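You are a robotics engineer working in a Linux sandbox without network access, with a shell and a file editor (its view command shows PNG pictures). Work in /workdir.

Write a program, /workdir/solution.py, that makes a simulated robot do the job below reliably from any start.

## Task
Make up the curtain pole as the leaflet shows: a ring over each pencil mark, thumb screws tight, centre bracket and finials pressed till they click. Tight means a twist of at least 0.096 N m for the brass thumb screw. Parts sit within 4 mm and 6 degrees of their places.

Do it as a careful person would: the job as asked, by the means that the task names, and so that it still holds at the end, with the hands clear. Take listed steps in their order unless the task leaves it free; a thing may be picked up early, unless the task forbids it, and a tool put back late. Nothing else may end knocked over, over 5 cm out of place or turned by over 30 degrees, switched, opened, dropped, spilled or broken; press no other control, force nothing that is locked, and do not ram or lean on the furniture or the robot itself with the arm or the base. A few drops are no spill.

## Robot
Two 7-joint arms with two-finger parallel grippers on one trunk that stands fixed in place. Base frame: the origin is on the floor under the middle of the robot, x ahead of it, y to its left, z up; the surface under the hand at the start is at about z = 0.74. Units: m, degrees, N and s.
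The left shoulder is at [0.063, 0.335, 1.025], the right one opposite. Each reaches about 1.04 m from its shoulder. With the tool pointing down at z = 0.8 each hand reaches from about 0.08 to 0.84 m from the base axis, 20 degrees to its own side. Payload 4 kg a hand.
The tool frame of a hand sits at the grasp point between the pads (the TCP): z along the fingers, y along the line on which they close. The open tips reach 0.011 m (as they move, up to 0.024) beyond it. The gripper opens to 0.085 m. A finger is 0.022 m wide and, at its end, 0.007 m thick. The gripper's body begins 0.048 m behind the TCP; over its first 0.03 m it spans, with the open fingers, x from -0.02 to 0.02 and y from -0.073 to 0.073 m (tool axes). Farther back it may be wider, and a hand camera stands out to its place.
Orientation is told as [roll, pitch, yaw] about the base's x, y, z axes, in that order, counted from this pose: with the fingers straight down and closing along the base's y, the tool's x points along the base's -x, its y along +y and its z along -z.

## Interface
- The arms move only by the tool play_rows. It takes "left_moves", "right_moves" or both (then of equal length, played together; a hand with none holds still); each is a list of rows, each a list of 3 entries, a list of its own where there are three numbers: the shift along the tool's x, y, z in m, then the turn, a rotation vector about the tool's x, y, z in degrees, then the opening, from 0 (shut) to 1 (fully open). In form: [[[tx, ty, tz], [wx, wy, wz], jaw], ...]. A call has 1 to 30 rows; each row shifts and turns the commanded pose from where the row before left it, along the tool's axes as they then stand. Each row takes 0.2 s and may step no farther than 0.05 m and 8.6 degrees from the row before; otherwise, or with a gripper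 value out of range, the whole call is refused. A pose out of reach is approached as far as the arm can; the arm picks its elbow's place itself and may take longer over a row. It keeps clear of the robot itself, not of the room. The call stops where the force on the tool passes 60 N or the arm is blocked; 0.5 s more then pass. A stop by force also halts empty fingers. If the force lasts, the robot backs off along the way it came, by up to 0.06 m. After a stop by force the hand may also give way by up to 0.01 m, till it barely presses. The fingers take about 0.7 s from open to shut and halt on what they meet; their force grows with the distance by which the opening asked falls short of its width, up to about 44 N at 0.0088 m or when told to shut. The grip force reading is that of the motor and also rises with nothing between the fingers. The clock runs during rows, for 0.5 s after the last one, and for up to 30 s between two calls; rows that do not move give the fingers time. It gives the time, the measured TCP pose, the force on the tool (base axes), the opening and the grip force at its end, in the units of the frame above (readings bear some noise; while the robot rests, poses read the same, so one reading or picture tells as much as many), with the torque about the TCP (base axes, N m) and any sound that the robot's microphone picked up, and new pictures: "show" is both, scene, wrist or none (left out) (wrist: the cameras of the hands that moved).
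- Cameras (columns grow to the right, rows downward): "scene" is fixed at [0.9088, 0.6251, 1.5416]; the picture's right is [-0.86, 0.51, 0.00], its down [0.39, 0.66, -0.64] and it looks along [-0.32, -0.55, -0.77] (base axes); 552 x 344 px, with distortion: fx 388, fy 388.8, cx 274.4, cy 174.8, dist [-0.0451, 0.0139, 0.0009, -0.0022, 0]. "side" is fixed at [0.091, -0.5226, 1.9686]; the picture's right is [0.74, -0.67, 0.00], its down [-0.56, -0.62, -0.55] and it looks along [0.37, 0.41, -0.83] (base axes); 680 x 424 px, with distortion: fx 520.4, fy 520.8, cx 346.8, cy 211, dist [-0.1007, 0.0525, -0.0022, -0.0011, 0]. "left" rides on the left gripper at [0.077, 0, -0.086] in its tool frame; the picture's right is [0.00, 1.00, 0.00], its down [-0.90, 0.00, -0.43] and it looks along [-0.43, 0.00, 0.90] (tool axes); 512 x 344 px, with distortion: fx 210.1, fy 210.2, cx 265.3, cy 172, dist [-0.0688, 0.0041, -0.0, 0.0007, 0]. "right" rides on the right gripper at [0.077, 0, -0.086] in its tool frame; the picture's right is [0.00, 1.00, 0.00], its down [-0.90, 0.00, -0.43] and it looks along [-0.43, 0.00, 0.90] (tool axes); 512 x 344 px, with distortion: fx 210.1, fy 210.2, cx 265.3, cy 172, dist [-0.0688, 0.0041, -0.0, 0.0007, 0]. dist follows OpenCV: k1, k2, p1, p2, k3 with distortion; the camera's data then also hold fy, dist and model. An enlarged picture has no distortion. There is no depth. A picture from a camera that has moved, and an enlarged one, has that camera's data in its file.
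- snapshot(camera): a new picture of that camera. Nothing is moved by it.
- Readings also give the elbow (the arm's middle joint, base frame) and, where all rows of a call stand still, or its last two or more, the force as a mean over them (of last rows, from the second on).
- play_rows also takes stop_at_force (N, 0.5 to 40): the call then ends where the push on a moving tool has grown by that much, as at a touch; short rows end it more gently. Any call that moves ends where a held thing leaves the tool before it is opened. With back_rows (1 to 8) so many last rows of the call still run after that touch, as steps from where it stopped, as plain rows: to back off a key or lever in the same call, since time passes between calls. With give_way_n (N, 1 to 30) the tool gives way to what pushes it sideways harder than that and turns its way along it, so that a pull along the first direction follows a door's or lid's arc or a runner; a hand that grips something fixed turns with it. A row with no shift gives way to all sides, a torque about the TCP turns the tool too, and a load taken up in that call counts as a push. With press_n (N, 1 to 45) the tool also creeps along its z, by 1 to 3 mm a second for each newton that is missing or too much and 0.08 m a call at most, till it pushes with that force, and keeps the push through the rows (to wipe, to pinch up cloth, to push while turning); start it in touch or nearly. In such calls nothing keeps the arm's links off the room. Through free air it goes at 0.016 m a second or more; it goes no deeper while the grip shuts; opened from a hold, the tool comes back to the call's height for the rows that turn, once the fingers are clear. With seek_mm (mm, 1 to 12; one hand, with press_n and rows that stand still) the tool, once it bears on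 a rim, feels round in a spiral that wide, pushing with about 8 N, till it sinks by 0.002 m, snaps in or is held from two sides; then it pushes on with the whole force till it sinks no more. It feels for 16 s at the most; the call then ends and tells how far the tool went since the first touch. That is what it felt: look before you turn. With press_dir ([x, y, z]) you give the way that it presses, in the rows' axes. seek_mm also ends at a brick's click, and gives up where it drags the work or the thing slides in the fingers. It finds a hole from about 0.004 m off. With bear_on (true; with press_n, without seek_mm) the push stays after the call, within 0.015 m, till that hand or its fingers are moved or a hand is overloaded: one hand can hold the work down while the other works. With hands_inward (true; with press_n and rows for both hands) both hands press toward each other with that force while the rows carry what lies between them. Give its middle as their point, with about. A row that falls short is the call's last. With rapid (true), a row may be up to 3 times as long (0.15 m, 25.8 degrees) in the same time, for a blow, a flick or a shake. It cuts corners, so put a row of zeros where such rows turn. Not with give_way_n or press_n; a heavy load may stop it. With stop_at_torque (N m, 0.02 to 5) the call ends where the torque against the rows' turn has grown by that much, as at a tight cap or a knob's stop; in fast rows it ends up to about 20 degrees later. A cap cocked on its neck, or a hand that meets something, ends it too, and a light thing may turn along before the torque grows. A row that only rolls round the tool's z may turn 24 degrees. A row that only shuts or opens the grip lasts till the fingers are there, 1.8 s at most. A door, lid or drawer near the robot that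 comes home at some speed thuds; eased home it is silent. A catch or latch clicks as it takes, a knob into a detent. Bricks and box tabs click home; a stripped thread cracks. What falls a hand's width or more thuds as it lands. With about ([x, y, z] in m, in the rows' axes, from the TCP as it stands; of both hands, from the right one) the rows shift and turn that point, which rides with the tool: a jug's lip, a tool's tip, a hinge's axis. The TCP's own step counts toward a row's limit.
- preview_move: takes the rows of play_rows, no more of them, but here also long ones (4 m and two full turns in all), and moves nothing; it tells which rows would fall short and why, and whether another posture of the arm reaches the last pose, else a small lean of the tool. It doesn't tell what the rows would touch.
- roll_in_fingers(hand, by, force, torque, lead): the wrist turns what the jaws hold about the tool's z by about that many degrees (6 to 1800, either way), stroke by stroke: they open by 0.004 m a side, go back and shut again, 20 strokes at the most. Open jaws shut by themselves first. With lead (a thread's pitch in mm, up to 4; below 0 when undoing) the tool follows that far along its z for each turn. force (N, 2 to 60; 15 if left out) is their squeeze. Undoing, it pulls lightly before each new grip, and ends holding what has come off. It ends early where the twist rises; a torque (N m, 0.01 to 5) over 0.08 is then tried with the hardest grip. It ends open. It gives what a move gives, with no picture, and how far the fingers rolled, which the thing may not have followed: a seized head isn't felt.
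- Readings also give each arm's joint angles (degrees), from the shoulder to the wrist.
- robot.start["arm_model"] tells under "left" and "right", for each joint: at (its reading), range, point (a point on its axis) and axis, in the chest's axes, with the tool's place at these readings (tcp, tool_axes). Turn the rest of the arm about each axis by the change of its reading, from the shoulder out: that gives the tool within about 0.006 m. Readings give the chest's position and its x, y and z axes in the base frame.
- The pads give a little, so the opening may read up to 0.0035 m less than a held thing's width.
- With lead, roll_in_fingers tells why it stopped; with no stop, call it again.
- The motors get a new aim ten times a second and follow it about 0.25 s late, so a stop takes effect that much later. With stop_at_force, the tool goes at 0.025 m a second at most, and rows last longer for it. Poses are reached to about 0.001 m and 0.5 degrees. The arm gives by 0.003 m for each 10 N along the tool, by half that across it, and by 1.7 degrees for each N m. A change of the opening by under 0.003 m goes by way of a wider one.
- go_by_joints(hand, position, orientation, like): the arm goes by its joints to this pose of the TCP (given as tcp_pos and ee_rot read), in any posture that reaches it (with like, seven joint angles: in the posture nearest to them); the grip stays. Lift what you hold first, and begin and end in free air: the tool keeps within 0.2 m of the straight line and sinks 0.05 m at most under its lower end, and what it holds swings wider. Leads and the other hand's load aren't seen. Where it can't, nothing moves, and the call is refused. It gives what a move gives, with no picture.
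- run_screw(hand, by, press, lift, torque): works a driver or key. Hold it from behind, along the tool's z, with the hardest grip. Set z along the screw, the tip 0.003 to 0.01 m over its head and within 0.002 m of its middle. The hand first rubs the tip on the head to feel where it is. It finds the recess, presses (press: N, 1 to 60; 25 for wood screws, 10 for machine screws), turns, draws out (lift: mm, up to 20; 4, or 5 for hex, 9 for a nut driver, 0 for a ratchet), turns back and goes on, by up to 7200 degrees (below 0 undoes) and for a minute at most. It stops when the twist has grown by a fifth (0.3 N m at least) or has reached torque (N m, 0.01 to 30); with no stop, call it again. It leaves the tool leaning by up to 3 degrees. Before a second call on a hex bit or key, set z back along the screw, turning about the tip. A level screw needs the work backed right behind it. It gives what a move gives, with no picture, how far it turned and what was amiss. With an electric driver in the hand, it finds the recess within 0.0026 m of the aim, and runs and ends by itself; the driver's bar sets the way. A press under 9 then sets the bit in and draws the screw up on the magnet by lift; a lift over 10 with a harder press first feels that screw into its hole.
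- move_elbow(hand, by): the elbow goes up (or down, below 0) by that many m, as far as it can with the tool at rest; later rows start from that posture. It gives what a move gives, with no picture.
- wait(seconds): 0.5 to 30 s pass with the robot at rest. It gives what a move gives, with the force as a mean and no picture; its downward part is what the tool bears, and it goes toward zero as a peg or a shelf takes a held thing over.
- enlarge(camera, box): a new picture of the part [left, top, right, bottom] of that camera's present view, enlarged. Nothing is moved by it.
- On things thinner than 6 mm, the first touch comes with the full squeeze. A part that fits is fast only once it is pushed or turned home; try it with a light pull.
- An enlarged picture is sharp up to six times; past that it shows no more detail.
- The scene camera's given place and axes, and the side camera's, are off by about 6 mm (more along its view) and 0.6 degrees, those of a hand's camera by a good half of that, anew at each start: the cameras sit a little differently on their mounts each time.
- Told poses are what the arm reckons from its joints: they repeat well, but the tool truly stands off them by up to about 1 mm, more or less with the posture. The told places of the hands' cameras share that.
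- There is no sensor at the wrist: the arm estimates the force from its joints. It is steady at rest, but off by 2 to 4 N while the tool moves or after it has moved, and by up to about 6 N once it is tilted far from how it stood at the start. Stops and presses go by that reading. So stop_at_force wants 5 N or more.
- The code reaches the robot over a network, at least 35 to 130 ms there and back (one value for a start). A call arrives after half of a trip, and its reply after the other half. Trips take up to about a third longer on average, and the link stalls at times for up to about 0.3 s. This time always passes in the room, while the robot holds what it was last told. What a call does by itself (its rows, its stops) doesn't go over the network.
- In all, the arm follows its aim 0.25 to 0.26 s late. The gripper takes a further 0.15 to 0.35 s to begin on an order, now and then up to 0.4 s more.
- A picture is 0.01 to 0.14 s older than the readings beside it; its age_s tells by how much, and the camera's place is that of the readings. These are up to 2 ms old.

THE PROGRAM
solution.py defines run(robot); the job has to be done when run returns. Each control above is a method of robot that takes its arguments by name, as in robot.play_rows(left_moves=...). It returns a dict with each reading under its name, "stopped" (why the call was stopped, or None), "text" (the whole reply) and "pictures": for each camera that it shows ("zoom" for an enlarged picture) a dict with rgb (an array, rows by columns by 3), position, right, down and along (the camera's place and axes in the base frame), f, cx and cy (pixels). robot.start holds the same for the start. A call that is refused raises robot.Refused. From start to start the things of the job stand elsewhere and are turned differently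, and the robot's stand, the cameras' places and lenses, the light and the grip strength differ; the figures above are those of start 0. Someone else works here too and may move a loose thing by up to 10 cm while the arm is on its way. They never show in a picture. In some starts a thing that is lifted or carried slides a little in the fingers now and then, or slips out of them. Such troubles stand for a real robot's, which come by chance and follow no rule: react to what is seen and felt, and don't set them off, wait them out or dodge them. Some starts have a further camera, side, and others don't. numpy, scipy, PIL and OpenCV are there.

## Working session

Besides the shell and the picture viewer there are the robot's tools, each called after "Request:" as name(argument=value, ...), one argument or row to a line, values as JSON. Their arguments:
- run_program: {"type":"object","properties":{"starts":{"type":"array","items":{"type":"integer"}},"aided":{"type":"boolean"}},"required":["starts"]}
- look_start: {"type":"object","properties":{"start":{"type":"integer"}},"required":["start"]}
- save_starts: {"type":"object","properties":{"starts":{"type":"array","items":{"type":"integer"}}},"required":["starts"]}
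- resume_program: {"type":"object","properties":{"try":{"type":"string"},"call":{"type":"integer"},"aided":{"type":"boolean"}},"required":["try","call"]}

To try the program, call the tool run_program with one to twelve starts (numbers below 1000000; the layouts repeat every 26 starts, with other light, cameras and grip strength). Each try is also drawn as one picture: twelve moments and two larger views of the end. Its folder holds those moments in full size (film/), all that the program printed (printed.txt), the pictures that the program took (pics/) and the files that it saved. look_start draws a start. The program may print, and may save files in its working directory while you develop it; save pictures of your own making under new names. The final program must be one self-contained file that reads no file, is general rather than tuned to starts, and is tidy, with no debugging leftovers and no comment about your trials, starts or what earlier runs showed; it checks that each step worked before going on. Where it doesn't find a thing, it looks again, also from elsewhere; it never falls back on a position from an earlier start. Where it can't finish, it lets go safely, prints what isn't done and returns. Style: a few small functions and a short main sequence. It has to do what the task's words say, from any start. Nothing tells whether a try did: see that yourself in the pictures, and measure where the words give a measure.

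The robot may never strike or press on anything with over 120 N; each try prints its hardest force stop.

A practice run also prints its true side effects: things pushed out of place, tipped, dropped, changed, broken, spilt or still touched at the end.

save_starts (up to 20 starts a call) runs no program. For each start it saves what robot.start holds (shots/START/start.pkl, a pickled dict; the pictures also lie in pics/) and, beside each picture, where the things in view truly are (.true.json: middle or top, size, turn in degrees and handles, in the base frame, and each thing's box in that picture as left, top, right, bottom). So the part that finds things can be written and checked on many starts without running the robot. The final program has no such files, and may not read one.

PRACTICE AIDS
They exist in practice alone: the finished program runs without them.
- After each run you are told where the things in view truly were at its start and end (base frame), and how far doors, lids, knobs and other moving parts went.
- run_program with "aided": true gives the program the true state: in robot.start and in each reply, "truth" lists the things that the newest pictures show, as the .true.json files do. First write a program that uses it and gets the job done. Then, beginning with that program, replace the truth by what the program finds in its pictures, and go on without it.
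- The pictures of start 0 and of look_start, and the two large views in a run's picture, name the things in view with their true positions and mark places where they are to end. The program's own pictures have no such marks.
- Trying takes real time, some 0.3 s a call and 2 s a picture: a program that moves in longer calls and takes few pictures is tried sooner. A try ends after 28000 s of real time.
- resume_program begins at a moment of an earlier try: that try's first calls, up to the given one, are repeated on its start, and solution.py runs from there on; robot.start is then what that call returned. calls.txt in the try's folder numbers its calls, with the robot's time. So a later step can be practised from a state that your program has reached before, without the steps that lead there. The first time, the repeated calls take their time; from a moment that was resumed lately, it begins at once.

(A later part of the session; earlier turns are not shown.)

```bash
cd /workdir/dev; wc -l *.py; cat a_geom.py b_kin.py c_shape.py
```

```text
    80 a_geom.py
    64 b_kin.py
    74 c_shape.py
   199 d_see.py
   139 e_parts.py
   327 f_arm.py
    86 g_find.py
   255 g_survey.py
   313 h_hold.py
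   455 i_steps.py
    51 k_main.py
    31 lib0.py
    25 m_1.py
    27 m_10.py
    27 m_2.py
    33 m_3.py
     6 m_3a.py
    19 m_4.py
    20 m_5.py
    24 m_6.py
    37 m_7.py
    15 m_8.py
     7 m_9.py
    32 m_drop.py
    35 m_full.py
    36 m_quick.py
    15 m_survey.py
    17 mont.py
     8 truth.py
    13 v.py
    49 x_util.py
    34 y_draw.py
    50 y_mock.py
    21 y_off.py
    38 y_shape.py
   113 z_dev.py
  2775 total
import collections
import contextlib
import copy
import functools
import itertools
import operator

import cv2
import numpy as np
from scipy import ndimage
from scipy.spatial import ConvexHull
from scipy.spatial.distance import cdist
from scipy.spatial.transform import Rotation

# ---------------------------------------------------------------- poses (4 x 4 matrices, metres and degrees)

X, Y, Z = np.eye(3)
TOOL_DOWN = np.diag([-1.0, 1.0, -1.0])
inv, first = np.linalg.inv, operator.itemgetter(0)


def unit(v):
    return v / np.maximum(np.linalg.norm(v, axis=-1, keepdims=True), 1e-12)


def pose(p=(0, 0, 0), R=np.eye(3)):
    T = np.eye(4)
    T[:3, :3], T[:3, 3] = R, p
    return T


def shift(x=0.0, y=0.0, z=0.0):
    return pose((x, y, z))


def turn(axis, degrees):
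    return pose(R=Rotation.from_rotvec(np.asarray(axis) * degrees, degrees=True).as_matrix())


def twist(v):
    """Pose from a shift (m) and a rotation vector (rad)."""
    return pose(v[:3], Rotation.from_rotvec(v[3:]).as_matrix())


def apply(T, points):
    return np.asarray(points) @ T[:3, :3].T + T[:3, 3]


def standing(x, y, z, yaw=0.0):
    return shift(x, y, z) @ turn(Z, yaw)


def yaw_of(T):
    return np.degrees(np.arctan2(T[1, 0], T[0, 0]))


def rotvec(R):
    return Rotation.from_matrix(R[:3, :3]).as_rotvec(degrees=True)


def apart(A, B):
    """Distance and angle between two poses."""
    return np.linalg.norm(A[:3, 3] - B[:3, 3]), np.linalg.norm(rotvec(inv(A) @ B))


def angle(u, v):
    return np.degrees(np.arccos(np.clip(unit(u) @ unit(v), -1, 1)))


def between(A, B, s):
    """The pose a share s of the straight way from A to B."""
    R = A[:3, :3] @ Rotation.from_rotvec(s * rotvec(inv(A) @ B), degrees=True).as_matrix()
    return pose(A[:3, 3] + s * (B[:3, 3] - A[:3, 3]), R)


def leaning(heading, lean):
    """Tool orientation: camera uppermost, fingers leaning from straight down toward a heading."""
    return turn(Z, heading) @ turn(Y, -lean) @ turn(X, 180)


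# ---------------------------------------------------------------- arm kinematics

UPPER_ARM, FOREARM, WRIST_TO_TCP = 0.4207, 0.3143, 0.3095
JOINT_LOW = np.array([-175, -126, -175, 2, -175, -117, -175.0])
JOINT_HIGH = np.array([175, 126, 175, 145, 175, 117, 175.0])
JOINT_SIGNS = {"left": np.array([-1, 1, 1, 1, 1, 1, 1]), "right": np.array([1, 1, -1, 1, -1, 1, -1])}
SHOULDERS = {"left": np.array([0.06, 0.33, 1.025]), "right": np.array([0.06, -0.33, 1.025])}
OUTWARD = {"left": 1, "right": -1}
SWIVELS = np.arange(-40.0, 81.0, 10.0)


def _spin(axis, a):
    R = np.zeros(a.shape + (3, 3))
    i, j = (axis + 1) % 3, (axis + 2) % 3
    R[..., axis, axis] = 1
    R[..., i, i] = R[..., j, j] = np.cos(a)
    R[..., j, i], R[..., i, j] = np.sin(a), -np.sin(a)
    return R


def forward(side, joints):
    """Elbows, wrists and tool poses for an array of joint angles."""
    a = np.radians(joints) * JOINT_SIGNS[side]
    R = _spin(2, a[..., 0]) @ _spin(1, a[..., 1])
    elbow = SHOULDERS[side] + UPPER_ARM * R[..., 2]
    R = R @ _spin(2, a[..., 2]) @ _spin(1, a[..., 3])
    wrist = elbow + FOREARM * R[..., 2]
    R = R @ _spin(2, a[..., 4]) @ _spin(1, a[..., 5]) @ _spin(2, a[..., 6] + np.pi)
    T = np.zeros(R.shape[:-2] + (4, 4))
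    T[..., :3, :3], T[..., :3, 3], T[..., 3, 3] = R, wrist + WRIST_TO_TCP * R[..., 2], 1
    return elbow, wrist, T


def postures(side, T):
    """Joint angles that reach T, for each swivel of the elbow and either bend of the wrist, and their strain."""
    wrist = T[:3, 3] - WRIST_TO_TCP * T[:3, 2] - SHOULDERS[side]
    d = np.linalg.norm(wrist)
    line = wrist / d
    along = min((UPPER_ARM ** 2 - FOREARM ** 2 + d * d) / (2 * d), UPPER_ARM - 1e-6)
    up = unit(Z - line * line[2])
    out = OUTWARD[side] * np.cross(up, line)
    s = np.radians(SWIVELS)[:, None]
    elbow = along * line + np.sqrt(UPPER_ARM ** 2 - along ** 2) * (np.cos(s) * up + np.sin(s) * out)
    a1, a2 = np.arctan2(elbow[:, 1], elbow[:, 0]), np.arccos(elbow[:, 2] / UPPER_ARM)
    R = _spin(2, a1) @ _spin(1, a2)
    fore = np.einsum("nji,nj->ni", R, unit(wrist - elbow))
    a3, a4 = np.arctan2(fore[:, 1], fore[:, 0]), np.arccos(np.clip(fore[:, 2], -1, 1))
    M = np.swapaxes(R @ _spin(2, a3) @ _spin(1, a4), 1, 2) @ T[:3, :3] @ np.diag([-1.0, -1, 1])
    a5, a6 = np.arctan2(M[:, 1, 2], M[:, 0, 2]), np.arccos(np.clip(M[:, 2, 2], -1, 1))
    a7 = np.arctan2(M[:, 2, 1], -M[:, 2, 0])
    a = np.vstack([np.c_[a1, a2, a3, a4, a5, a6, a7], np.c_[a1, a2, a3, a4, a5 + np.pi, -a6, a7 + np.pi]])
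    joints = (np.degrees(a) * JOINT_SIGNS[side] + 180) % 360 - 180
    margin = np.minimum(joints - JOINT_LOW, JOINT_HIGH - joints)
    strain = (np.clip(1 - margin / [40, 25, 40, 35, 50, 25, 60], 0, None) ** 2).sum(1) * 3
    strain += (np.tile(SWIVELS - 15, 2) / 60) ** 2 + (np.clip(np.abs(joints[:, 2]) - 50, 0, None) / 60) ** 2
    strain += 4 * np.clip(1 - joints[:, 5] / 25, 0, 1.2) ** 2
    strain[(margin < [5, 5, 5, 8, 8, 5, 12]).any(1) | (d > UPPER_ARM + FOREARM - 0.004)] = np.inf
    return joints, strain


def strain_at(side, T):
    return postures(side, T)[1].min()


# ---------------------------------------------------------------- shapes
# A solid is a cloud of points that stands for its convex hull.

def box(centre, size, round_off=0.0):
    """Box, given in mm."""
    corners = np.array(list(itertools.product((-0.5, 0.5), repeat=3))) * (np.array(size) - 2 * round_off)
    if round_off:
        corners = (corners[:, None] + ball((0, 0, 0), round_off, 150) * 1000).reshape(-1, 3)
    return (corners + centre) / 1000


def ball(centre, radius, count=1500):
    k = np.arange(count) + 0.5
    z, a = 1 - 2 * k / count, k * np.pi * (3 - np.sqrt(5))
    return (np.c_[np.sqrt(1 - z * z) * np.cos(a), np.sqrt(1 - z * z) * np.sin(a), z] * radius + centre) / 1000


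def lathe(centre, axis, *profile):
    """Solid of revolution about a coordinate axis, from (place along the axis, radius) pairs in mm."""
    a = np.linspace(0, 2 * np.pi, 64, endpoint=False)[:, None]
    rim = np.cos(a) * np.roll(axis, 1) + np.sin(a) * np.roll(axis, 2)
    return (np.vstack([at * axis + radius * rim for at, radius in profile]) + centre) / 1000


def bar(start, end, radius, width):
    """A flat link of the gripper: round-ended in the y-z plane, of this width along x (metres)."""
    a = np.linspace(0, 2 * np.pi, 8, endpoint=False)
    rim = np.c_[np.cos(a), np.sin(a)] * radius
    flat = np.vstack([start + rim, end + rim])
    return np.vstack([np.c_[np.full(len(flat), x), flat] for x in (-width / 2, width / 2)])


def tip_reach(gap):
    """How far the finger tips reach beyond the TCP at this opening."""
    return np.sqrt(0.0575 ** 2 - (gap / 2 - 0.0055) ** 2) - 0.033


def finger_links(gap):
    """(start, end, radius, width) of the links of the finger on the +y side."""
    y, tip = gap / 2, tip_reach(gap)
    knuckle = np.array([y + 0.0257, tip - 0.051])
    swing = 0.8 * (1 - gap / 0.085)
    crank = np.array([0.0306 + 0.0317 * np.cos(swing - 0.12), -0.0835 + 0.0317 * np.sin(swing - 0.12)])
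    return [(np.array([y + 0.0037, tip - 0.0035]), np.array([y + 0.0037, tip - 0.034]), 0.0037, 0.022),
            (np.array([y + 0.009, tip - 0.013]), np.array([y + 0.009, tip - 0.043]), 0.005, 0.018),
            (np.array([y + 0.008, tip - 0.044]), knuckle, 0.007, 0.028),
            (np.array([y + 0.008, tip - 0.045]), np.array([0.0132, -0.0775]), 0.007, 0.039),
            (knuckle, crank, 0.007, 0.028),
            (crank, np.array([0.0306, -0.0835]), 0.008, 0.028)]


def hand_solids(gap):
    links = [bar(*link) for link in finger_links(gap)]
    pad = box((0, 500 * gap + 3.5, 1000 * tip_reach(gap) - 18.75), (22, 7, 37.5))
    fingers = [pad] + links[1:]
    return fingers + [s * (1, -1, 1) for s in fingers] + [box((0, 0, -100), (62, 80, 72))]


@functools.lru_cache(None)
def hand_balls(gap):
    """The gripper, its camera and the wrist as balls (x, y, z, radius) in the tool frame."""
    balls = [(x, gap / 2 + 0.0035, tip_reach(gap), 0.0) for x in (-0.011, 0.011)]
    for start, end, radius, width in finger_links(gap):
        along = np.linspace(start, end, int(np.linalg.norm(end - start) / (1.6 * radius)) + 2)
        across = np.linspace(radius - width / 2, width / 2 - radius, max(2, int(width / (1.7 * radius))))
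        balls += [(x, y, z, radius) for x in across for y, z in along]
    balls += [(x, -y, z, r) for x, y, z, r in balls]
    balls += [(x, y, -0.082, 0.02) for x in (-0.012, 0.012) for y in (-0.02, 0.02)]
    balls += [(0, 0, z, 0.046) for z in np.arange(-0.115, -0.32, -0.03)]
    balls += [(0.083, y, -0.098, 0.024) for y in (-0.008, 0.008)] + [(0.05, 0, -0.115, 0.02)]
    balls += [(0.056, y, -0.17, 0.026) for y in (-0.025, 0.025)]
    return np.array(balls)
```

```bash
cd /workdir/dev; cat d_see.py e_parts.py
```

```text
# ---------------------------------------------------------------- fitting outlines to pictures

DARK, WARM = np.array([2.2, 0, -1.6]), np.array([-1.0, 0, 1.0])   # how log colour changes on leaving a part


class Picture:
    """An undistorted picture of a hand camera, with the hand's own outline as a blind region."""

    def __init__(self, data, arm):
        self.rgb = data["rgb"].astype(np.float32)
        self.f, self.centre = data["f"], np.array([data["cx"], data["cy"]])
        self.size = np.array(self.rgb.shape[1::-1])
        axes = Rotation.from_matrix(np.column_stack([data["right"], data["down"], data["along"]])).as_matrix()
        self.tool = pose(data["position"], axes) @ inv(CAMERA_AS_TOLD)
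        self.arm = arm
        self.blind = np.zeros(self.rgb.shape[:2], np.uint8)
        self.paint(hand_solids(arm.gap), self.tool, 0.001, self.blind)
        self.paint(hand_solids(arm.other.gap), arm.other.pose, 0.003, self.blind)

    @property
    def view(self):
        """Takes base coordinates to the camera's."""
        return inv(self.tool @ self.arm.camera)

    def pixels(self, seen):
        return self.centre + self.f * seen[..., :2] / np.maximum(seen[..., 2:], 0.005)

    def paint(self, solids, T, margin=0.0, onto=None):
        mask = np.zeros_like(self.blind) if onto is None else onto
        for solid in solids:
            seen = apply(self.view @ T, solid)
            if seen[:, 2].max() > 0.01:
                hull = cv2.convexHull(np.clip(self.pixels(seen), -20000, 20000).astype(np.float32))
                hull = np.round(hull * 8).astype(np.int32)
                cv2.fillConvexPoly(mask, hull, 1, shift=3)
                grow = int(2 * margin * self.f / max(seen[:, 2].mean(), 0.05))
                if grow:
                    cv2.polylines(mask, [hull], True, 1, grow, shift=3)
        return mask

    def surround(self, thing):
        """Note what else may hide a thing, and where something as dark as it is lies behind it."""
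        others = [t for t in self.arm.cell.things if t is not thing]
        self.screens, self.murk = boxes_of(others), np.zeros_like(self.blind)
        for other in others:
            self.paint(other.kind.dark, other.pose, onto=self.murk)

    def hidden(self, points):
        """Which points (base frame) lie behind other things."""
        frames, halves = self.screens
        eye = inv(self.view)[:3, 3]
        rays = (points - eye - 0.001 * unit(points - eye)) @ np.swapaxes(frames[:, :3, :3], 1, 2) + 1e-12
        start = (frames[:, :3, :3] @ eye + frames[:, :3, 3])[:, None]
        enter, leave = np.sort([(s * halves[:, None] - start) / rays for s in (-1, 1)], axis=0)
        return (np.maximum(enter.max(2), 0) < np.minimum(leave.min(2), 1)).any(0)

    def inside(self, uv, border=2):
        return ((uv > border) & (uv < self.size - 1 - border)).all(-1)

    def under(self, mask, uv):
        u, v = np.moveaxis(np.clip(np.round(uv), 0, self.size - 1).astype(int), -1, 0)
        return mask[v, u] > 0

    def colours(self, uv, image=None):
        uv = uv.astype(np.float32)
        return cv2.remap(self.rgb if image is None else image, uv[..., 0], uv[..., 1], cv2.INTER_LINEAR,
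                         borderMode=cv2.BORDER_REPLICATE)


def hull_outline(picture, solid, M, spacing):
    """Points of a solid on its outline in the picture, and the outward normals there; M takes it to the camera."""
    uv = picture.pixels(apply(M, solid))
    ring = cv2.convexHull(uv.astype(np.float32), returnPoints=False)[:, 0]
    ring = np.append(ring, ring[0])
    steps = np.diff(uv[ring], axis=0)
    run = np.r_[0, np.cumsum(np.linalg.norm(steps, axis=1))]
    at = np.arange(spacing / 2, run[-1], max(spacing, run[-1] / 1500))
    edge = np.searchsorted(run, at) - 1
    share = ((at - run[edge]) / np.diff(run)[edge])[:, None]
    return (1 - share) * solid[ring[edge]] + share * solid[ring[edge + 1]], unit(steps[edge, ::-1] * (1, -1))


def outline(picture, layers, T, spacing=4.0):
    """The visible outline of a model at T: model points, their normals in the picture, and colour cues."""
    M = picture.view @ T
    found = [(np.zeros((0, 3)), np.zeros((0, 2)), np.zeros((0, 3)))]
    for cue, solids, hiders in layers:
        mask = picture.paint(solids + hiders, T) | picture.blind | picture.murk * (cue is DARK)
        for solid in solids:
            if apply(M, solid)[:, 2].min() < 0.02:
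                continue
            points, normals = hull_outline(picture, solid, M, spacing)
            uv = picture.pixels(apply(M, points))
            keep = picture.inside(uv, 4) & ~picture.under(mask, uv + 2.5 * normals)
            keep &= ~picture.under(picture.blind, uv - 2 * normals)
            found.append((points[keep], normals[keep], np.tile(cue, (keep.sum(), 1))))
    return [np.vstack(column) for column in zip(*found)]


def find_edges(picture, uv, normals, cues, reach):
    """Offset along each normal of the best edge within reach (pixels), and whether it is a clear one."""
    steps = np.arange(-np.ceil(reach) - 4, np.ceil(reach) + 4.1, 0.5)
    line = uv[:, None] + steps[None, :, None] * normals[:, None]
    sideways = normals[:, None, ::-1] * (1, -1)
    profile = sum(picture.colours(line + k * sideways) for k in (-1.2, 0, 1.2)) / 3
    level = np.einsum("nsc,nc->ns", np.log(profile + 10), cues)
    rise = ndimage.gaussian_filter1d(level, 1.0, axis=1)
    rise = rise[:, 11:-5] - rise[:, 5:-11]
    best = 8 + (np.minimum(rise, 0.5 + 0.2 * rise) * np.exp(-0.5 * (steps[8:-8] / reach) ** 2)).argmax(1)
    rows = np.arange(len(uv))[:, None]
    window = profile[rows, best[:, None] + np.arange(-6, 7)]
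    within, beyond = window[:, :3].mean(1), window[:, -3:].mean(1)
    change = beyond - within
    share = np.einsum("nsc,nc->ns", window[:, 2:-2] - within[:, None], change)
    share = np.clip(share / (np.sum(change ** 2, axis=1, keepdims=True) + 1e-6), 0, 1)
    offset = steps[best] + 2.25 - 0.5 * share.sum(1)
    return offset, rise[rows[:, 0], best - 8] > 0.12


def match(picture, layers, T, reach):
    """Pairs of model points and the edge points seen for them within reach (metres), and how many were sought."""
    points, normals, cues = outline(picture, layers, T)
    shown = ~picture.hidden(apply(T, points))
    points, normals, cues = points[shown], normals[shown], cues[shown]
    if not len(points):
        return points, normals, np.zeros((0, 2)), 0
    seen = apply(picture.view @ T, points)
    uv = picture.pixels(seen)
    offset, clear = find_edges(picture, uv, normals, cues, max(2.0, reach * picture.f / np.median(seen[:, 2])))
    return points[clear], normals[clear], (uv + offset[:, None] * normals)[clear], len(points)


def misfits(picture, M, points, normals, edges):
    """Distances of the edges from the outline, in metres at the thing."""
    seen = apply(M, points)
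    return np.sum((picture.pixels(seen) - edges) * normals, axis=1) * seen[:, 2] / picture.f


def solve(residuals, x, spread, noise):
    """Robust Gauss-Newton steps on x, which is held to zero as firmly as its spread says."""
    for _ in range(4):
        r = residuals(x)
        J = np.column_stack([(residuals(x + 1e-5 * e) - r) / 1e-5 for e in np.eye(len(x))])
        w = 0.1 / (noise * (1 + (r / noise) ** 2)) ** 2
        x = x - np.linalg.solve(J.T * w @ J + np.diag(spread ** -2.0), J.T * w @ r + x / spread ** 2)
    return x


def narrowing(reach):
    return [r for r in (0.02, 0.012, 0.007, 0.004, 0.002) if r <= reach] + [0.001, 0.001]


def in_si(spread):
    return np.maximum(np.r_[np.array(spread[:3]) / 1000, np.radians(spread[3:])], 1e-7)


def fit(pictures, thing, spread, reach, frame=None):
    """Move a thing's model until its outline lies on the edges. The spread (3 x mm, 3 x degrees) says how free it is
    in the given frame. Gives the pose, the share of the outline that agrees, and the outline's number of points."""
    frame = thing.pose if frame is None else frame
    local = inv(frame) @ thing.pose
    for picture in pictures:
        picture.surround(thing)
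    views = [p.view @ frame for p in pictures]
    grain = min(np.linalg.norm(apply(V @ local, thing.kind.middle)) / p.f for p, V in zip(pictures, views))
    x = np.zeros(6)

    def residuals(x):
        T = twist(x) @ local
        return np.concatenate([misfits(p, V @ T, *m[:3]) for p, V, m in zip(pictures, views, pairs)])

    for reach in narrowing(reach):
        pairs = [match(p, thing.kind.layers, frame @ twist(x) @ local, reach) for p in pictures]
        x = solve(residuals, x, in_si(spread), max(0.4 * reach, 0.7 * grain))
    sought = sum(m[3] for m in pairs)
    return frame @ twist(x) @ local, np.sum(np.abs(residuals(x)) < max(0.0006, 1.2 * grain)) / max(sought, 1), sought


def calibrate(cell, pictures):
    """Fit the batten and the mounts of both hand cameras together."""
    batten, arms = cell.batten, list(cell.arms.values())
    start = batten.pose
    for picture in pictures:
        picture.surround(batten)
    spread = np.r_[in_si((10, 10, 0.5, 0.05, 0.05, 3)), np.tile(in_si((3, 3, 4, 0.4, 0.4, 0.4)), 2)]
    x = np.zeros(18)

    def residuals(x):
        batten.pose = start @ twist(x[:6])
        for arm, change in zip(arms, x[6:].reshape(2, 6)):
            arm.camera = CAMERA_AS_TOLD @ twist(change)
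        return np.concatenate([misfits(p, p.view @ batten.pose, *m[:3]) for p, m in zip(pictures, pairs)] + [[]])

    pairs = []
    for reach in [0.012] + narrowing(0.012):
        residuals(x)
        pairs = [match(p, BATTEN.layers, batten.pose, reach) for p in pictures]
        x = solve(residuals, x, spread, max(0.4 * reach, 0.0005))
    return np.sum(np.abs(residuals(x)) < 0.001) / max(sum(m[3] for m in pairs), 1)
# ---------------------------------------------------------------- the parts
# Frames: brackets, rings and poles have y along the pole; screws and finials stand on their origin, z up;
# the batten has its origin on the table under its middle and x away from the robot. Sizes are in mm.

TABLE = 0.74
PLATE_TOP, POLE_AXIS, BLOCK_TOP = 0.024, 0.090, 0.106
MARKS = (0.064, 0.108, 0.152)
RING_RADIUS, RING_WIRE, POLE_RADIUS = 0.0187, 0.0024, 0.008


class Kind:
    """What a sort of thing looks like (layers of cue, solids, solids that only hide) and the room it takes."""

    def __init__(self, name, layers, room):
        self.name, self.layers, self.spare = name, layers, []
        self.room = np.array(room, float) / 1000
        self.solids = [solid for _, solids, _ in layers for solid in solids]
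        self.body = self.solids + [solid for _, _, hiders in layers for solid in hiders]
        self.dark = [solid for cue, solids, _ in layers for solid in solids if cue is DARK]
        self.balls = np.vstack([self._fill(*b) for b in self.room])
        self.corners = np.vstack([box(*b) for b in room])
        self.middle = (self.corners.min(0) + self.corners.max(0)) / 2

    @staticmethod
    def _fill(centre, size):
        radius = min(size.min() / 2, 0.008)
        spans = [np.linspace(radius - s / 2, s / 2 - radius, int(np.ceil(s / radius / 2))) for s in size]
        return [np.r_[centre + p, radius] for p in itertools.product(*spans)]


def hoop(pieces=20):
    a = np.linspace(0, 2 * np.pi, pieces + 1)
    beads = [ball(1000 * RING_RADIUS * np.array([np.sin(t), 0, np.cos(t)]), 1000 * RING_WIRE, 60) for t in a]
    return [np.vstack(pair) for pair in zip(beads, beads[1:])]


ENDS = (1, -1)
PLATES = [box((0, 0, 23), (48, 52, 2))] + [box((0, 212 * e, 23), (52, 76, 2)) for e in ENDS]
SHOES = [box((0, 193 * e, 28), (45, 42, 8)) for e in ENDS]
LINES = [box((0, 1000 * y * e, 22), (68, 2, 0.2)) for y in MARKS for e in ENDS]
BATTEN = Kind("batten", [(DARK, PLATES + LINES, SHOES), (WARM, [box((0, 0, 11), (75, 500, 22), 1.5)], PLATES + SHOES)],
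              [((0, 0, 12), (75, 500, 24)), ((0, 0, 30), (10, 20, 12)),
               ((0, 193, 28), (45, 42, 8)), ((0, -193, 28), (45, 42, 8))])
CENTRE = Kind("centre bracket",
              [(DARK, [box((0, 0, 67.7), (25, 72, 28.6), 3.2), box((0, 0, 35), (14, 14, 60), 0.7),
                       box((0, 0, 9), (25.4, 36, 18), 1)], []),
               (DARK, [lathe((0, 20 * e, 82), Z, (0, 3.1)) for e in ENDS], [])],
              [((0, 0, 67.7), (25, 72, 28.6)), ((0, 0, 35), (14, 14, 40)), ((0, 0, 9), (26, 36, 18))])
END = Kind("end bracket",
           [(DARK, [lathe((0, 0, 66), Y, (-6.9, 13.1), (-6.3, 13.7), (6.3, 13.7), (6.9, 13.1)),
                    box((0, 0, 30), (13.7, 13.7, 56), 0.5),
                    np.vstack([box((0, 0, 2), (30, 24, 4)), box((0, 0, 2), (24, 30, 4))])], [])],
           [((0, 0, 66), (27, 14, 27)), ((0, 0, 30), (14, 14, 52)), ((0, 0, 2), (30, 30, 4))])
POLE = Kind("half pole",
            [(DARK, [lathe((0, 0, 0), Y, (0, 6.8), (1.2, 7.9), (200.5, 7.9), (201.5, 7))],
              [lathe((0, 0, 0), Y, (190, 4.7), (216, 4.7))])],
            [((0, 101, 0), (15, 202, 7)), ((0, 101, 0), (7, 202, 15)), ((0, 209, 0), (8, 14, 8))])
SCREW = Kind("thumb screw",
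             [(WARM, [lathe((0, 0, 0), Z, (10, 9.9), (21.5, 9.9), (22, 9.4)), lathe((0, 0, 0), Z, (0, 2.9), (11, 2.9))], [])],
             [((0, 0, 16), (19, 19, 12)), ((0, 0, 5), (6, 6, 10))])
FINIAL = Kind("finial",
              [(WARM, [ball((0, 0, 33.5), 16.1), lathe((0, 0, 0), Z, (0, 11), (1, 12), (11.5, 12), (15.5, 8))], [])],
              [((0, 0, 33.5), (30, 30, 32)), ((0, 0, 9), (23, 23, 18))])
RING = Kind("ring", [(WARM, hoop(), [])],
            [((0, 0, 19), (28, 5, 5)), ((0, 0, -22), (28, 5, 11)), ((18, 0, 0), (7, 5, 36)), ((-18, 0, 0), (7, 5, 36))])
EYELET = Kind("eyelet", [(WARM, [lathe((0, 0, -24.5), Y, (-0.9, 3.5), (0.9, 3.5))], [])], [((0, 0, -24.5), (7, 2, 7))])
RACK = Kind("ring rack", [(WARM, [box((0, 0, 3), (60.5, 211, 6)), box((0, 0, 19), (32, 210, 26))], [])],
            [((0, 0, 3), (60, 210, 6)), ((0, 0, 19), (32, 210, 26))])
CRADLE = Kind("pole cradle", [(WARM, [box((0, 0, 3), (88, 132, 6))] + [box((0, 58 * e, 12), (88, 16, 24)) for e in ENDS], [])],
              [((0, 0, 3), (88, 132, 6))] + [((0, 58 * e, 12), (88, 16, 24)) for e in ENDS])
BLOCK = Kind("screw block", [(WARM, [box((0, 0, 9), (40, 100, 18))], [])], [((0, 0, 9), (40, 100, 18))])
WORK = Kind("curtain pole", [(DARK, [], [])], [((0, 0, 72), (28, 72, 100)), ((0, 0, 78), (44, 420, 52))])


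def resting(kind, *orientations):
    """Poses of a kind's middle, over a point of the table, when it rests in these orientations."""
    points = np.vstack(kind.solids) - kind.middle
    return [shift(z=-apply(R, points)[:, 2].min()) @ R for R in orientations]


UPRIGHT = np.eye(4)
IN_CRADLE, IN_RACK, RACK_PITCH = 0.024, 0.041, 0.034
for _kind in (BATTEN, RACK, CRADLE, BLOCK):
    _kind.rests = resting(_kind, UPRIGHT)
CENTRE.rests = resting(CENTRE, UPRIGHT, turn(Y, 90), turn(X, 180))
END.rests = resting(END, UPRIGHT, turn(Y, 91), turn(X, 96.1))
SCREW.rests = resting(SCREW, UPRIGHT, turn(Y, 90), turn(X, 180))
FINIAL.rests = resting(FINIAL, UPRIGHT, turn(Y, 83))
POLE.rests = resting(POLE, UPRIGHT)
RING.rests = resting(RING, turn(X, 90))


def yaws(kind, rest, step):
    """The different ways in which a kind, resting so, can be turned on the table."""
    upright = abs(rest[2, 2]) > 0.99
    if upright and kind in (SCREW, FINIAL):
        return [0]
    return np.arange(0, 180 if upright and kind is not POLE else 360, step)


def slots_of(holder):
    """Where rings stand in the rack, or half poles lie in the cradle."""
    if holder.kind is RACK:
        return [holder.pose @ shift(0, RACK_PITCH * (k - 2.5), IN_RACK) for k in range(6)]
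    return [holder.pose @ shift(0.026 * side, -0.101, IN_CRADLE) for side in ENDS]


class Thing:
    """A thing on the table, in a hand, or seated on the batten; `local` is its pose in that carrier's frame,
    `place` the pose on the batten for which it is meant."""

    def __init__(self, kind, T, rivals=()):
        self.kind, self.carrier, self.local, self.place = kind, None, T, None
        self.rivals, self.doubtful, self.missing, self.fast = list(rivals), False, False, False

    @property
    def middle(self):
        return apply(self.pose, self.kind.middle)

    @property
    def pose(self):
        return self.local if self.carrier is None else self.carrier.pose @ self.local

    @pose.setter
    def pose(self, T):
        self.local = T if self.carrier is None else inv(self.carrier.pose) @ T

    def ride(self, carrier):
        T = self.pose
        self.carrier = carrier
        self.pose = T


def boxes_of(things, more=()):
    """The room these things take: for each box, the pose that takes base coordinates to its own, and its half size."""
    boxes = [(t.pose @ pose(centre), size) for t in things for centre, size in t.kind.room] + list(more)
    return np.reshape([inv(T) for T, _ in boxes], (-1, 4, 4)), np.reshape([size for _, size in boxes], (-1, 3)) / 2
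```

```bash
cd /workdir/dev; cat f_arm.py g_find.py
```

```text
# ---------------------------------------------------------------- the room and the arms

CAMERA_AS_TOLD = shift(0.0766, 0, -0.0859) @ turn(Y, -25.5) @ turn(Z, 90)
FULL_GAP = 0.085


class Trouble(Exception):
    """A step did not work out."""


def expect(condition, complaint):
    if not condition:
        raise Trouble(complaint)


def moved_balls(T, balls):
    """Balls carried by each of the poses T."""
    T = np.reshape(T, (-1, 4, 4))
    centres = np.einsum("nij,mj->nmi", T[:, :3, :3], balls[:, :3]) + T[:, None, :3, 3]
    return np.c_[centres.reshape(-1, 3), np.tile(balls[:, 3], len(T))]


def link_balls(side, joints):
    elbow, wrist, _ = forward(side, np.atleast_2d(joints))
    points = [SHOULDERS[side] + s * (elbow - SHOULDERS[side]) for s in np.linspace(0.4, 1, 5)]
    points = np.vstack(points + [elbow + s * (wrist - elbow) for s in np.linspace(0.2, 1, 5)])
    return np.c_[points, np.full(len(points), 0.058)]


def crowding(gaps):
    """A cost for passing this close to things; infinite where something would be touched."""
    return np.inf if gaps.min() < 0.0008 else np.sum((np.clip(0.01 - gaps, 0, None) / 0.005) ** 2)


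class Cell:
    """The robot and all that is known of the table."""

    def __init__(self, robot):
        self.robot, self.reply = robot, dict(robot.start)
        self.arms = {side: Arm(self, side) for side in OUTWARD}
        self.things, self.batten = [], None
        self.front, self.right, self.left = 0.45, -0.54, 0.44
        self.table, self.clicked = None, False

    def call(self, control, **arguments):
        reply = getattr(self.robot, control)(**arguments)
        self.reply.update(reply)
        self.clicked |= any(sound in reply.get("heard", "") for sound in ("snap", "click"))
        return reply

    def loose(self, kind):
        return [t for t in self.things if t.kind is kind and t.carrier is None]

    def seated(self, kind=None):
        return [t for t in self.things if t.carrier is self.batten and kind in (None, t.kind)]

    def on_table(self, x, y):
        return cv2.pointPolygonTest(self.table, (float(x), float(y)), False) >= 0

    def keep_out(self):
        """The table, the space past its ends, and the space behind the work, where the leaflet stands."""
        boxes = [(shift(self.front + 0.48, 0, TABLE - 0.1), (1, 3, 0.1984)),
                 (shift(0.5, self.left + 0.58, 1), (3, 1, 3)), (shift(0.5, self.right - 0.58, 0.3), (3, 1, 1))]
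        if self.batten is None:
            return boxes + [(shift(1, 0, TABLE), (1.1, 3, 0.24)), (shift(1.35, 0, 1), (1, 3, 1))]
        places = apply(inv(self.batten.pose), [t.pose[:3, 3] for t in self.things if t.carrier is None])
        rear = places[np.abs(places[:, 1]) < 0.38, 0].max() + 0.07
        return boxes + [(self.batten.pose @ shift(rear) @ turn(Y, 15) @ shift(0.15, 0, 0.18), (0.3, 0.7, 0.4))]

    def obstacles(self, ignore=(), more=()):
        things = [t for t in self.things if t not in ignore and not isinstance(t.carrier, Arm)]
        return boxes_of(things, self.keep_out() + list(more))


def gaps_to(obstacles, balls):
    """The least distance from the balls to each box."""
    frames, halves = obstacles
    gaps = np.full(len(frames), 1.0)
    low, high = balls[:, :3].min(0), balls[:, :3].max(0)
    middle = np.abs(frames[:, :3, :3] @ ((low + high) / 2) + frames[:, :3, 3]) - halves
    near = (middle < np.abs(frames[:, :3, :3]) @ ((high - low) / 2) + 0.08).all(1)
    out = np.abs(balls[:, :3] @ np.swapaxes(frames[near, :3, :3], 1, 2) + frames[near, None, :3, 3]) - halves[near, None]
    distance = np.linalg.norm(np.maximum(out, 0), axis=2) + np.minimum(out.max(2), 0) - balls[:, 3]
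    gaps[near] = distance.min(1)
    return gaps


def along_path(poses, step=0.015):
    path = [poses[0]]
    for A, B in zip(poses, poses[1:]):
        distance, degrees = apart(A, B)
        count = int(max(distance / step, degrees / 10)) + 1
        path += [between(A, B, (k + 1) / count) for k in range(count)]


def over(T):
    """A pose above T and above all that stands on the table."""
    return shift(-0.02, 0, max(0.01, 0.99 - T[2, 3])) @ T


class Arm:
    def __init__(self, cell, side):
        self.cell, self.side, self.out = cell, side, OUTWARD[side]
        self.camera = CAMERA_AS_TOLD
        self.aim, self.opening, self.grip, self.lane = self.pose, FULL_GAP, None, []

    def read(self, name):
        return np.array(self.cell.reply[f"{self.side}_{name}"])

    @property
    def pose(self):
        return pose(self.read("tcp_pos"), Rotation.from_euler("xyz", self.read("ee_rot"), degrees=True).as_matrix() @ TOOL_DOWN)

    @property
    def gap(self):
        return float(self.read("finger_gap"))

    @property
    def other(self):
        return self.cell.arms["right" if self.side == "left" else "left"]

    @property
    def load(self):
        return next((t for t in self.cell.things if t.carrier is self), None)

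    @property
    def rest(self):
        return shift(0.6, 0.38 * self.out, 1.04) @ leaning(0, 22)

    def balls(self):
        balls = hand_balls(self.gap)
        return np.vstack([balls, moved_balls(self.load.local, self.load.kind.balls)]) if self.load else balls

    # planning

    def strains(self, poses):
        """Postures for the first pose, and how hard it is to go on from each through the other poses."""
        joints, strain = map(np.array, zip(*[postures(self.side, T) for T in poses]))
        wrist_roll = np.abs(np.diff(joints[..., 4], axis=0)).max(0, initial=0)
        return joints[0], strain.max(0) + np.minimum(wrist_roll / 90, 1.5) ** 2

    def cost(self, poses, openings, obstacles):
        """How hard it is for the hand to pass through these poses in straight lines, with an opening for each leg."""
        joints, strain = self.strains(poses)
        for k in np.argsort(strain):
            if np.isfinite(strain[k]) and gaps_to(obstacles, link_balls(self.side, joints[k])).min() > 0.005:
                balls = [moved_balls(along_path(poses[n:n + 2]), hand_balls(gap)) for n, gap in enumerate(openings)]
                return strain[k] + crowding(gaps_to(obstacles, np.vstack(balls)))
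        return np.inf

    def body(self, joints, balls):
        return np.vstack([link_balls(self.side, joints), moved_balls(forward(self.side, joints)[2], balls)])

    def swing_test(self, obstacles):
        """A test of the straight way between two sets of joint angles: the arm must stay 2 cm from everything,
        or at least as far as it is at the ends."""
        own, others = self.balls(), self.other.body(self.other.read("joint angles"), self.other.balls()[::3])

        def gaps(joints):
            balls = self.body(joints, own)
            big = balls[balls[:, 3] > 0.0075]
            return np.append(gaps_to(obstacles, balls), (cdist(big[:, :3], others[:, :3]) - big[:, 3:] - others[:, 3]).min())

        def clear(start, end):
            least = np.minimum(0.02, np.minimum(gaps(start), gaps(end)) - 0.002)
            way = np.linspace(start, end, int(np.abs(end - start).max() / 3) + 3)
            return all((gaps(joints) > least).all() for joints in (way[len(way) // 2], way[1::5], way))

        return clear

    def posture_near(self, T, joints):
        choices, strain = postures(self.side, T)
        return choices[np.argmin(strain + np.abs(choices - joints).max(1) / 10)] if np.isfinite(strain.min()) else joints

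    def detours(self, start, end):
        """Joint angles halfway between two sets, with the hand lifted, and more and more scattered."""
        scatter = np.random.default_rng(len(self.cell.things) + int(self.cell.reply["time_s"])).normal(size=(150, 7))
        vias = (start + end) / 2 + np.linspace(0, 1, 150)[:, None] * (scatter * (20, 15, 20, 20, 25, 25, 25) - (0, 25, 0, 0, 0, 0, 0))
        tips = forward(self.side, vias)[2][:, :3, 3]
        allowed = ((vias > JOINT_LOW + 12) & (vias < JOINT_HIGH - 12)).all(1) & (vias[:, 1] > 5)
        return vias[allowed & (tips[:, 0] > 0.4) & (tips[:, 2] > 0.95) & (tips[:, 2] < 1.25)]

    def route(self, poses):
        """Joint angles along a clear way to the first of these poses."""
        obstacles = self.cell.obstacles()
        clear, now = self.swing_test(obstacles), self.read("joint angles")
        joints, strain = self.strains(poses)
        ends = [joints[k] for k in np.argsort(strain + np.abs(joints - now).max(1) / 100)
                if np.isfinite(strain[k]) and gaps_to(obstacles, link_balls(self.side, joints[k])).min() > 0.005]
        up = self.posture_near(over(self.pose), now)
        up = up if clear(now, up) else now
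        for end in ends[:4]:
            down = self.posture_near(over(poses[0]), end)
            down = down if clear(down, end) else end
            detours = ([up, via, down] for via in self.detours(up, down))
            for stops in itertools.chain(([], [down], [up], [up, down]), detours):
                chain = [now] + stops + [end]
                if all(clear(a, b) for a, b in zip(chain, chain[1:])):
                    return chain
        return None

    def legs(self, start, end):
        """The straight way between two sets of joint angles, in legs on which the tool keeps near its line."""
        way = np.linspace(start, end, 21)
        track = forward(self.side, way)[2][:, :3, 3]
        if (np.linalg.norm(track - np.linspace(track[0], track[-1], 21), axis=1).max() < 0.12
                and track[:, 2].min() > track[[0, -1], 2].min() - 0.03 and np.abs(end - start).max() < 150):
            return [end] * int(np.abs(end - start).max() > 0)
        return self.legs(start, way[10]) + self.legs(way[10], end)

    # moving

    def swing(self, T, joints):
        """Go by the joints; False if the robot will not."""
        orientation = Rotation.from_matrix(T[:3, :3] @ TOOL_DOWN).as_euler("xyz", degrees=True)
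        try:
            stopped = self.cell.call("go_by_joints", hand=self.side, position=T[:3, 3].tolist(),
                                     orientation=orientation.tolist(), like=joints.tolist())["stopped"]
        except self.cell.robot.Refused:
            return False
        self.aim = self.pose if stopped else T
        if stopped:
            raise Trouble(stopped)
        return True

    def travel(self, *poses):
        """Go through free air to the first pose, in a posture that suits the others too."""
        self.lane = []
        for _ in range(4):
            chain = self.route(poses)
            if chain:
                legs = [joints for a, b in zip(chain, chain[1:]) for joints in self.legs(a, b)]
                if all(self.swing(forward(self.side, q)[2], q) for q in legs[:-1]) and self.swing(poses[0], chain[-1]):
                    return
            self.move(over(self.pose), between(over(self.pose), over(poses[0]), 0.5))
            self.aim = self.pose
        raise Trouble(f"the {self.side} arm has no clear way")

    def park(self):
        if apart(self.pose, self.rest)[0] > 0.02:
            self.travel(self.rest)

    def rows(self, poses, speed, spin):
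        """Rows that take the aim through these poses; each makes up for the rounding of the one before."""
        rows = []
        for goal in poses:
            start = self.aim
            distance, degrees = apart(start, goal)
            count = int(max(distance / speed, degrees / spin) / 0.2) + 1
            for k in range(count):
                step = inv(self.aim) @ between(start, goal, (k + 1) / count)
                offset, rotation = step[:3, 3].round(4), rotvec(step).round(1)
                rows.append([offset.tolist(), rotation.tolist(), self.opening / FULL_GAP])
                self.aim = self.aim @ twist(np.r_[offset, np.radians(rotation)])
        return rows

    def still(self, count=1):
        return [[[0, 0, 0], [0, 0, 0], self.opening / FULL_GAP]] * count

    def play(self, rows, **options):
        return self.cell.call("play_rows", **{f"{self.side}_moves": rows}, **options)["stopped"]

    def move(self, *poses, speed=0.12, spin=40, **options):
        """Straight lines through these poses; gives the reason if the move was stopped."""
        rows = self.rows(poses, speed, spin)
        for k in range(0, len(rows), 30):
            stopped = self.play(rows[k:k + 30], **options)
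            if stopped:
                self.aim = self.pose
                return stopped
        return None

    def go(self, *poses, **options):
        """A move through free air."""
        stopped = self.move(*poses, **options)
        distance, degrees = apart(self.pose, self.aim)
        if distance > 0.0018 or degrees > 0.9:
            self.aim = self.pose
        if stopped or distance > 0.015:
            raise Trouble(stopped or f"the {self.side} hand fell short")

    def settle(self, T):
        """Go to T and trim the aim until the measured pose agrees."""
        if apart(self.pose, T)[0] > 0.002:
            self.go(T, speed=0.06)
        for _ in range(2):
            distance, degrees = apart(self.pose, T)
            if distance > 0.0008 or degrees > 0.7:
                self.move(between(self.aim, self.aim @ inv(self.pose) @ T, 0.6))

    def open_to(self, opening):
        self.opening = float(np.clip(opening, 0, FULL_GAP))
        self.play(self.still())

    def press(self, direction, newtons, **options):
        """Creep along a direction (batten axes) until the push is this hard."""
        along = (inv(self.pose) @ self.cell.batten.pose)[:3, :3] @ direction
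        self.play(self.still(8), press_n=newtons, press_dir=along.tolist(), **options)
        self.aim = self.pose

    # looking

    def picture(self, frame):
        reply = self.cell.call("enlarge", camera=self.side, box=[int(v) for v in frame])
        return Picture(reply["pictures"]["zoom"], self)

    def look(self, points, margin=0.01):
        """An enlarged picture that takes in these points (base frame)."""
        lens = self.cell.robot.start["pictures"][self.side]
        size = np.array(lens["rgb"].shape[1::-1])
        seen = apply(inv(self.pose @ self.camera), np.atleast_2d(points))
        seen[:, 2] = np.maximum(seen[:, 2], 0.03)
        ray = np.clip(np.vstack([(seen[:, :2] + m) / seen[:, 2:] for m in (-margin, margin)]), -1.5, 1.5)
        uv = (lens["cx"], lens["cy"]) + lens["f"] * ray * (1 + lens["dist"][0] * np.sum(ray ** 2, 1, keepdims=True))
        uv = np.clip(uv, 0, size)
        span = size * max(1 / 6, (np.ptp(uv, axis=0) / size).max())
        corner = np.clip((uv.min(0) + uv.max(0) - span) / 2, 0, size - span)
        return self.picture(np.r_[corner, corner + span])


def viewpoint(target, heading, lean, distance):
    """The tool pose that puts the target in the middle of the hand camera's picture."""
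    camera = pose(R=(leaning(heading, lean) @ CAMERA_AS_TOLD)[:3, :3])
    return pose(target) @ camera @ shift(z=-distance) @ inv(CAMERA_AS_TOLD)


# ---------------------------------------------------------------- finding things

ON_TABLE = (8, 8, 0.3, 0.1, 0.1, 8)
ANY_WAY = (6, 6, 6, 12, 12, 12)
IN_HAND = (1.5, 0.5, 1.5, 0.7, 1.5, 0.7)
SLID = (6, 0.5, 6, 1.5, 12, 1.5)
NEARBY = [shift(x=0.005 * e) for e in ENDS] + [shift(y=0.008 * k * e) for k in (1, 2, 3) for e in ENDS]


def accept(thing, T, agreement, count, least=0.5):
    """Where the pictures agree with a thing's model, its pose is brought up to date."""
    agrees = agreement > least and count > 20
    if agrees:
        thing.pose = T
    return agrees


def refit(pictures, thing, spread, reach, frame=None):
    return accept(thing, *fit(pictures, thing, spread, reach, frame))


def see_standing(arm, thing, reach):
    spread = (5, 5, 1, 2, 2, 5) if thing.kind is RING else ON_TABLE
    picture = arm.look(apply(thing.pose, thing.kind.corners), 0.003 + reach)
    return refit([picture], thing, spread, reach, pose(thing.middle))


def see_seam(picture, ring):
    """Turn a ring's model about its axis by the dark seam that crosses its wire at the top, opposite the eyelet."""
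    a = np.radians(np.arange(-35, 35.1, 0.5))
    out = np.c_[np.sin(a), 0 * a, np.cos(a)]
    eye = apply(inv(picture.view @ ring.pose), (0, 0, 0))
    side = unit(out * (out @ eye - RING_RADIUS)[:, None] + Y * eye[1])
    across = np.cross(side, np.cross(Y, out))
    skin = np.stack([RING_RADIUS * out + RING_WIRE * unit(side + k * across) for k in np.linspace(-0.5, 0.5, 5)])
    uv = picture.pixels(apply(picture.view @ ring.pose, skin))
    level = np.log(picture.colours(uv)[..., :2].sum(2) + 10)
    dip = np.median((ndimage.grey_closing(level, (1, 9)) - level) * ~picture.under(picture.blind, uv), axis=0)
    log('    seam', np.degrees(a[dip.argmax()]), round(float(dip.max()), 2))
    if dip.max() > 0.18:
        ring.pose = ring.pose @ turn(Y, np.degrees(a[dip.argmax()]))


def see_load(arm):
    """Look at the thing in the fingers, allowing that it may have slid or swung about the line on which they close."""
    thing, frame = arm.load, arm.pose @ shift(z=0.012)
    near = box((0, 30, 0), (16, 60, 16)) if thing.kind is POLE else thing.kind.corners
    picture = arm.look(apply(thing.pose, near), 0.009)
    firm, slid = fit([picture], thing, IN_HAND, 0.004, frame), fit([picture], thing, SLID, 0.012, frame)
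    seen = accept(thing, *(slid if slid[1] > firm[1] + 0.08 else firm))
    if seen and thing.kind is RING:
        see_seam(picture, thing)
    return seen


def fits_from(pictures, thing, spread, frame, offsets):
    """Fits that begin at the believed pose and at these offsets from it (in the frame); the best comes first."""
    believed, fits = thing.pose, []
    for offset in [UPRIGHT] + offsets:
        if not fits or fits[0][1] < 0.96:
            thing.pose = frame @ offset @ inv(frame) @ believed
            fits.append(fit(pictures, thing, spread, 0.004, frame @ offset))
    thing.pose = believed
    return sorted(fits, key=lambda f: -f[1] * min(f[2] / (0.7 * fits[0][2] + 1), 1) - 0.04 * (f is fits[0]))


def check_batten(arm, y):
    """Look at the batten around this place along it. Its long edges agree anywhere, so the best fit must stand out."""
    batten = arm.cell.batten
    picture = arm.look(apply(batten.pose, box((0, 1000 * np.clip(y, -0.17, 0.17), 22), (75, 160, 0))), 0.007)
    fits = fits_from([picture], batten, (3, 3, 0.3, 0.03, 0.03, 0.6), batten.pose @ shift(y=y), NEARBY)
    least = np.clip(fits[len(fits) // 2][1] + 0.2, 0.45, 0.7)
    expect(accept(batten, *fits[0], least), "the batten is not where it was")


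def batten_pictures(arm):
    """Close pictures of the batten from several sides."""
    cell, pictures = arm.cell, []
    middle = cell.batten.pose @ shift(0, 0.06 * arm.out, PLATE_TOP)
    for heading, lean, distance in ((0, 30, 0.22), (-50, 50, 0.24), (0, 65, 0.26), (45, 50, 0.24)):
        try:
            arm.travel(viewpoint(middle[:3, 3], yaw_of(middle) + heading * arm.out, lean, distance))
        except Trouble:
            continue
        pictures.append(arm.look(apply(middle, box((0, 0, 0), (60, 230, 0)))))
    return pictures
```

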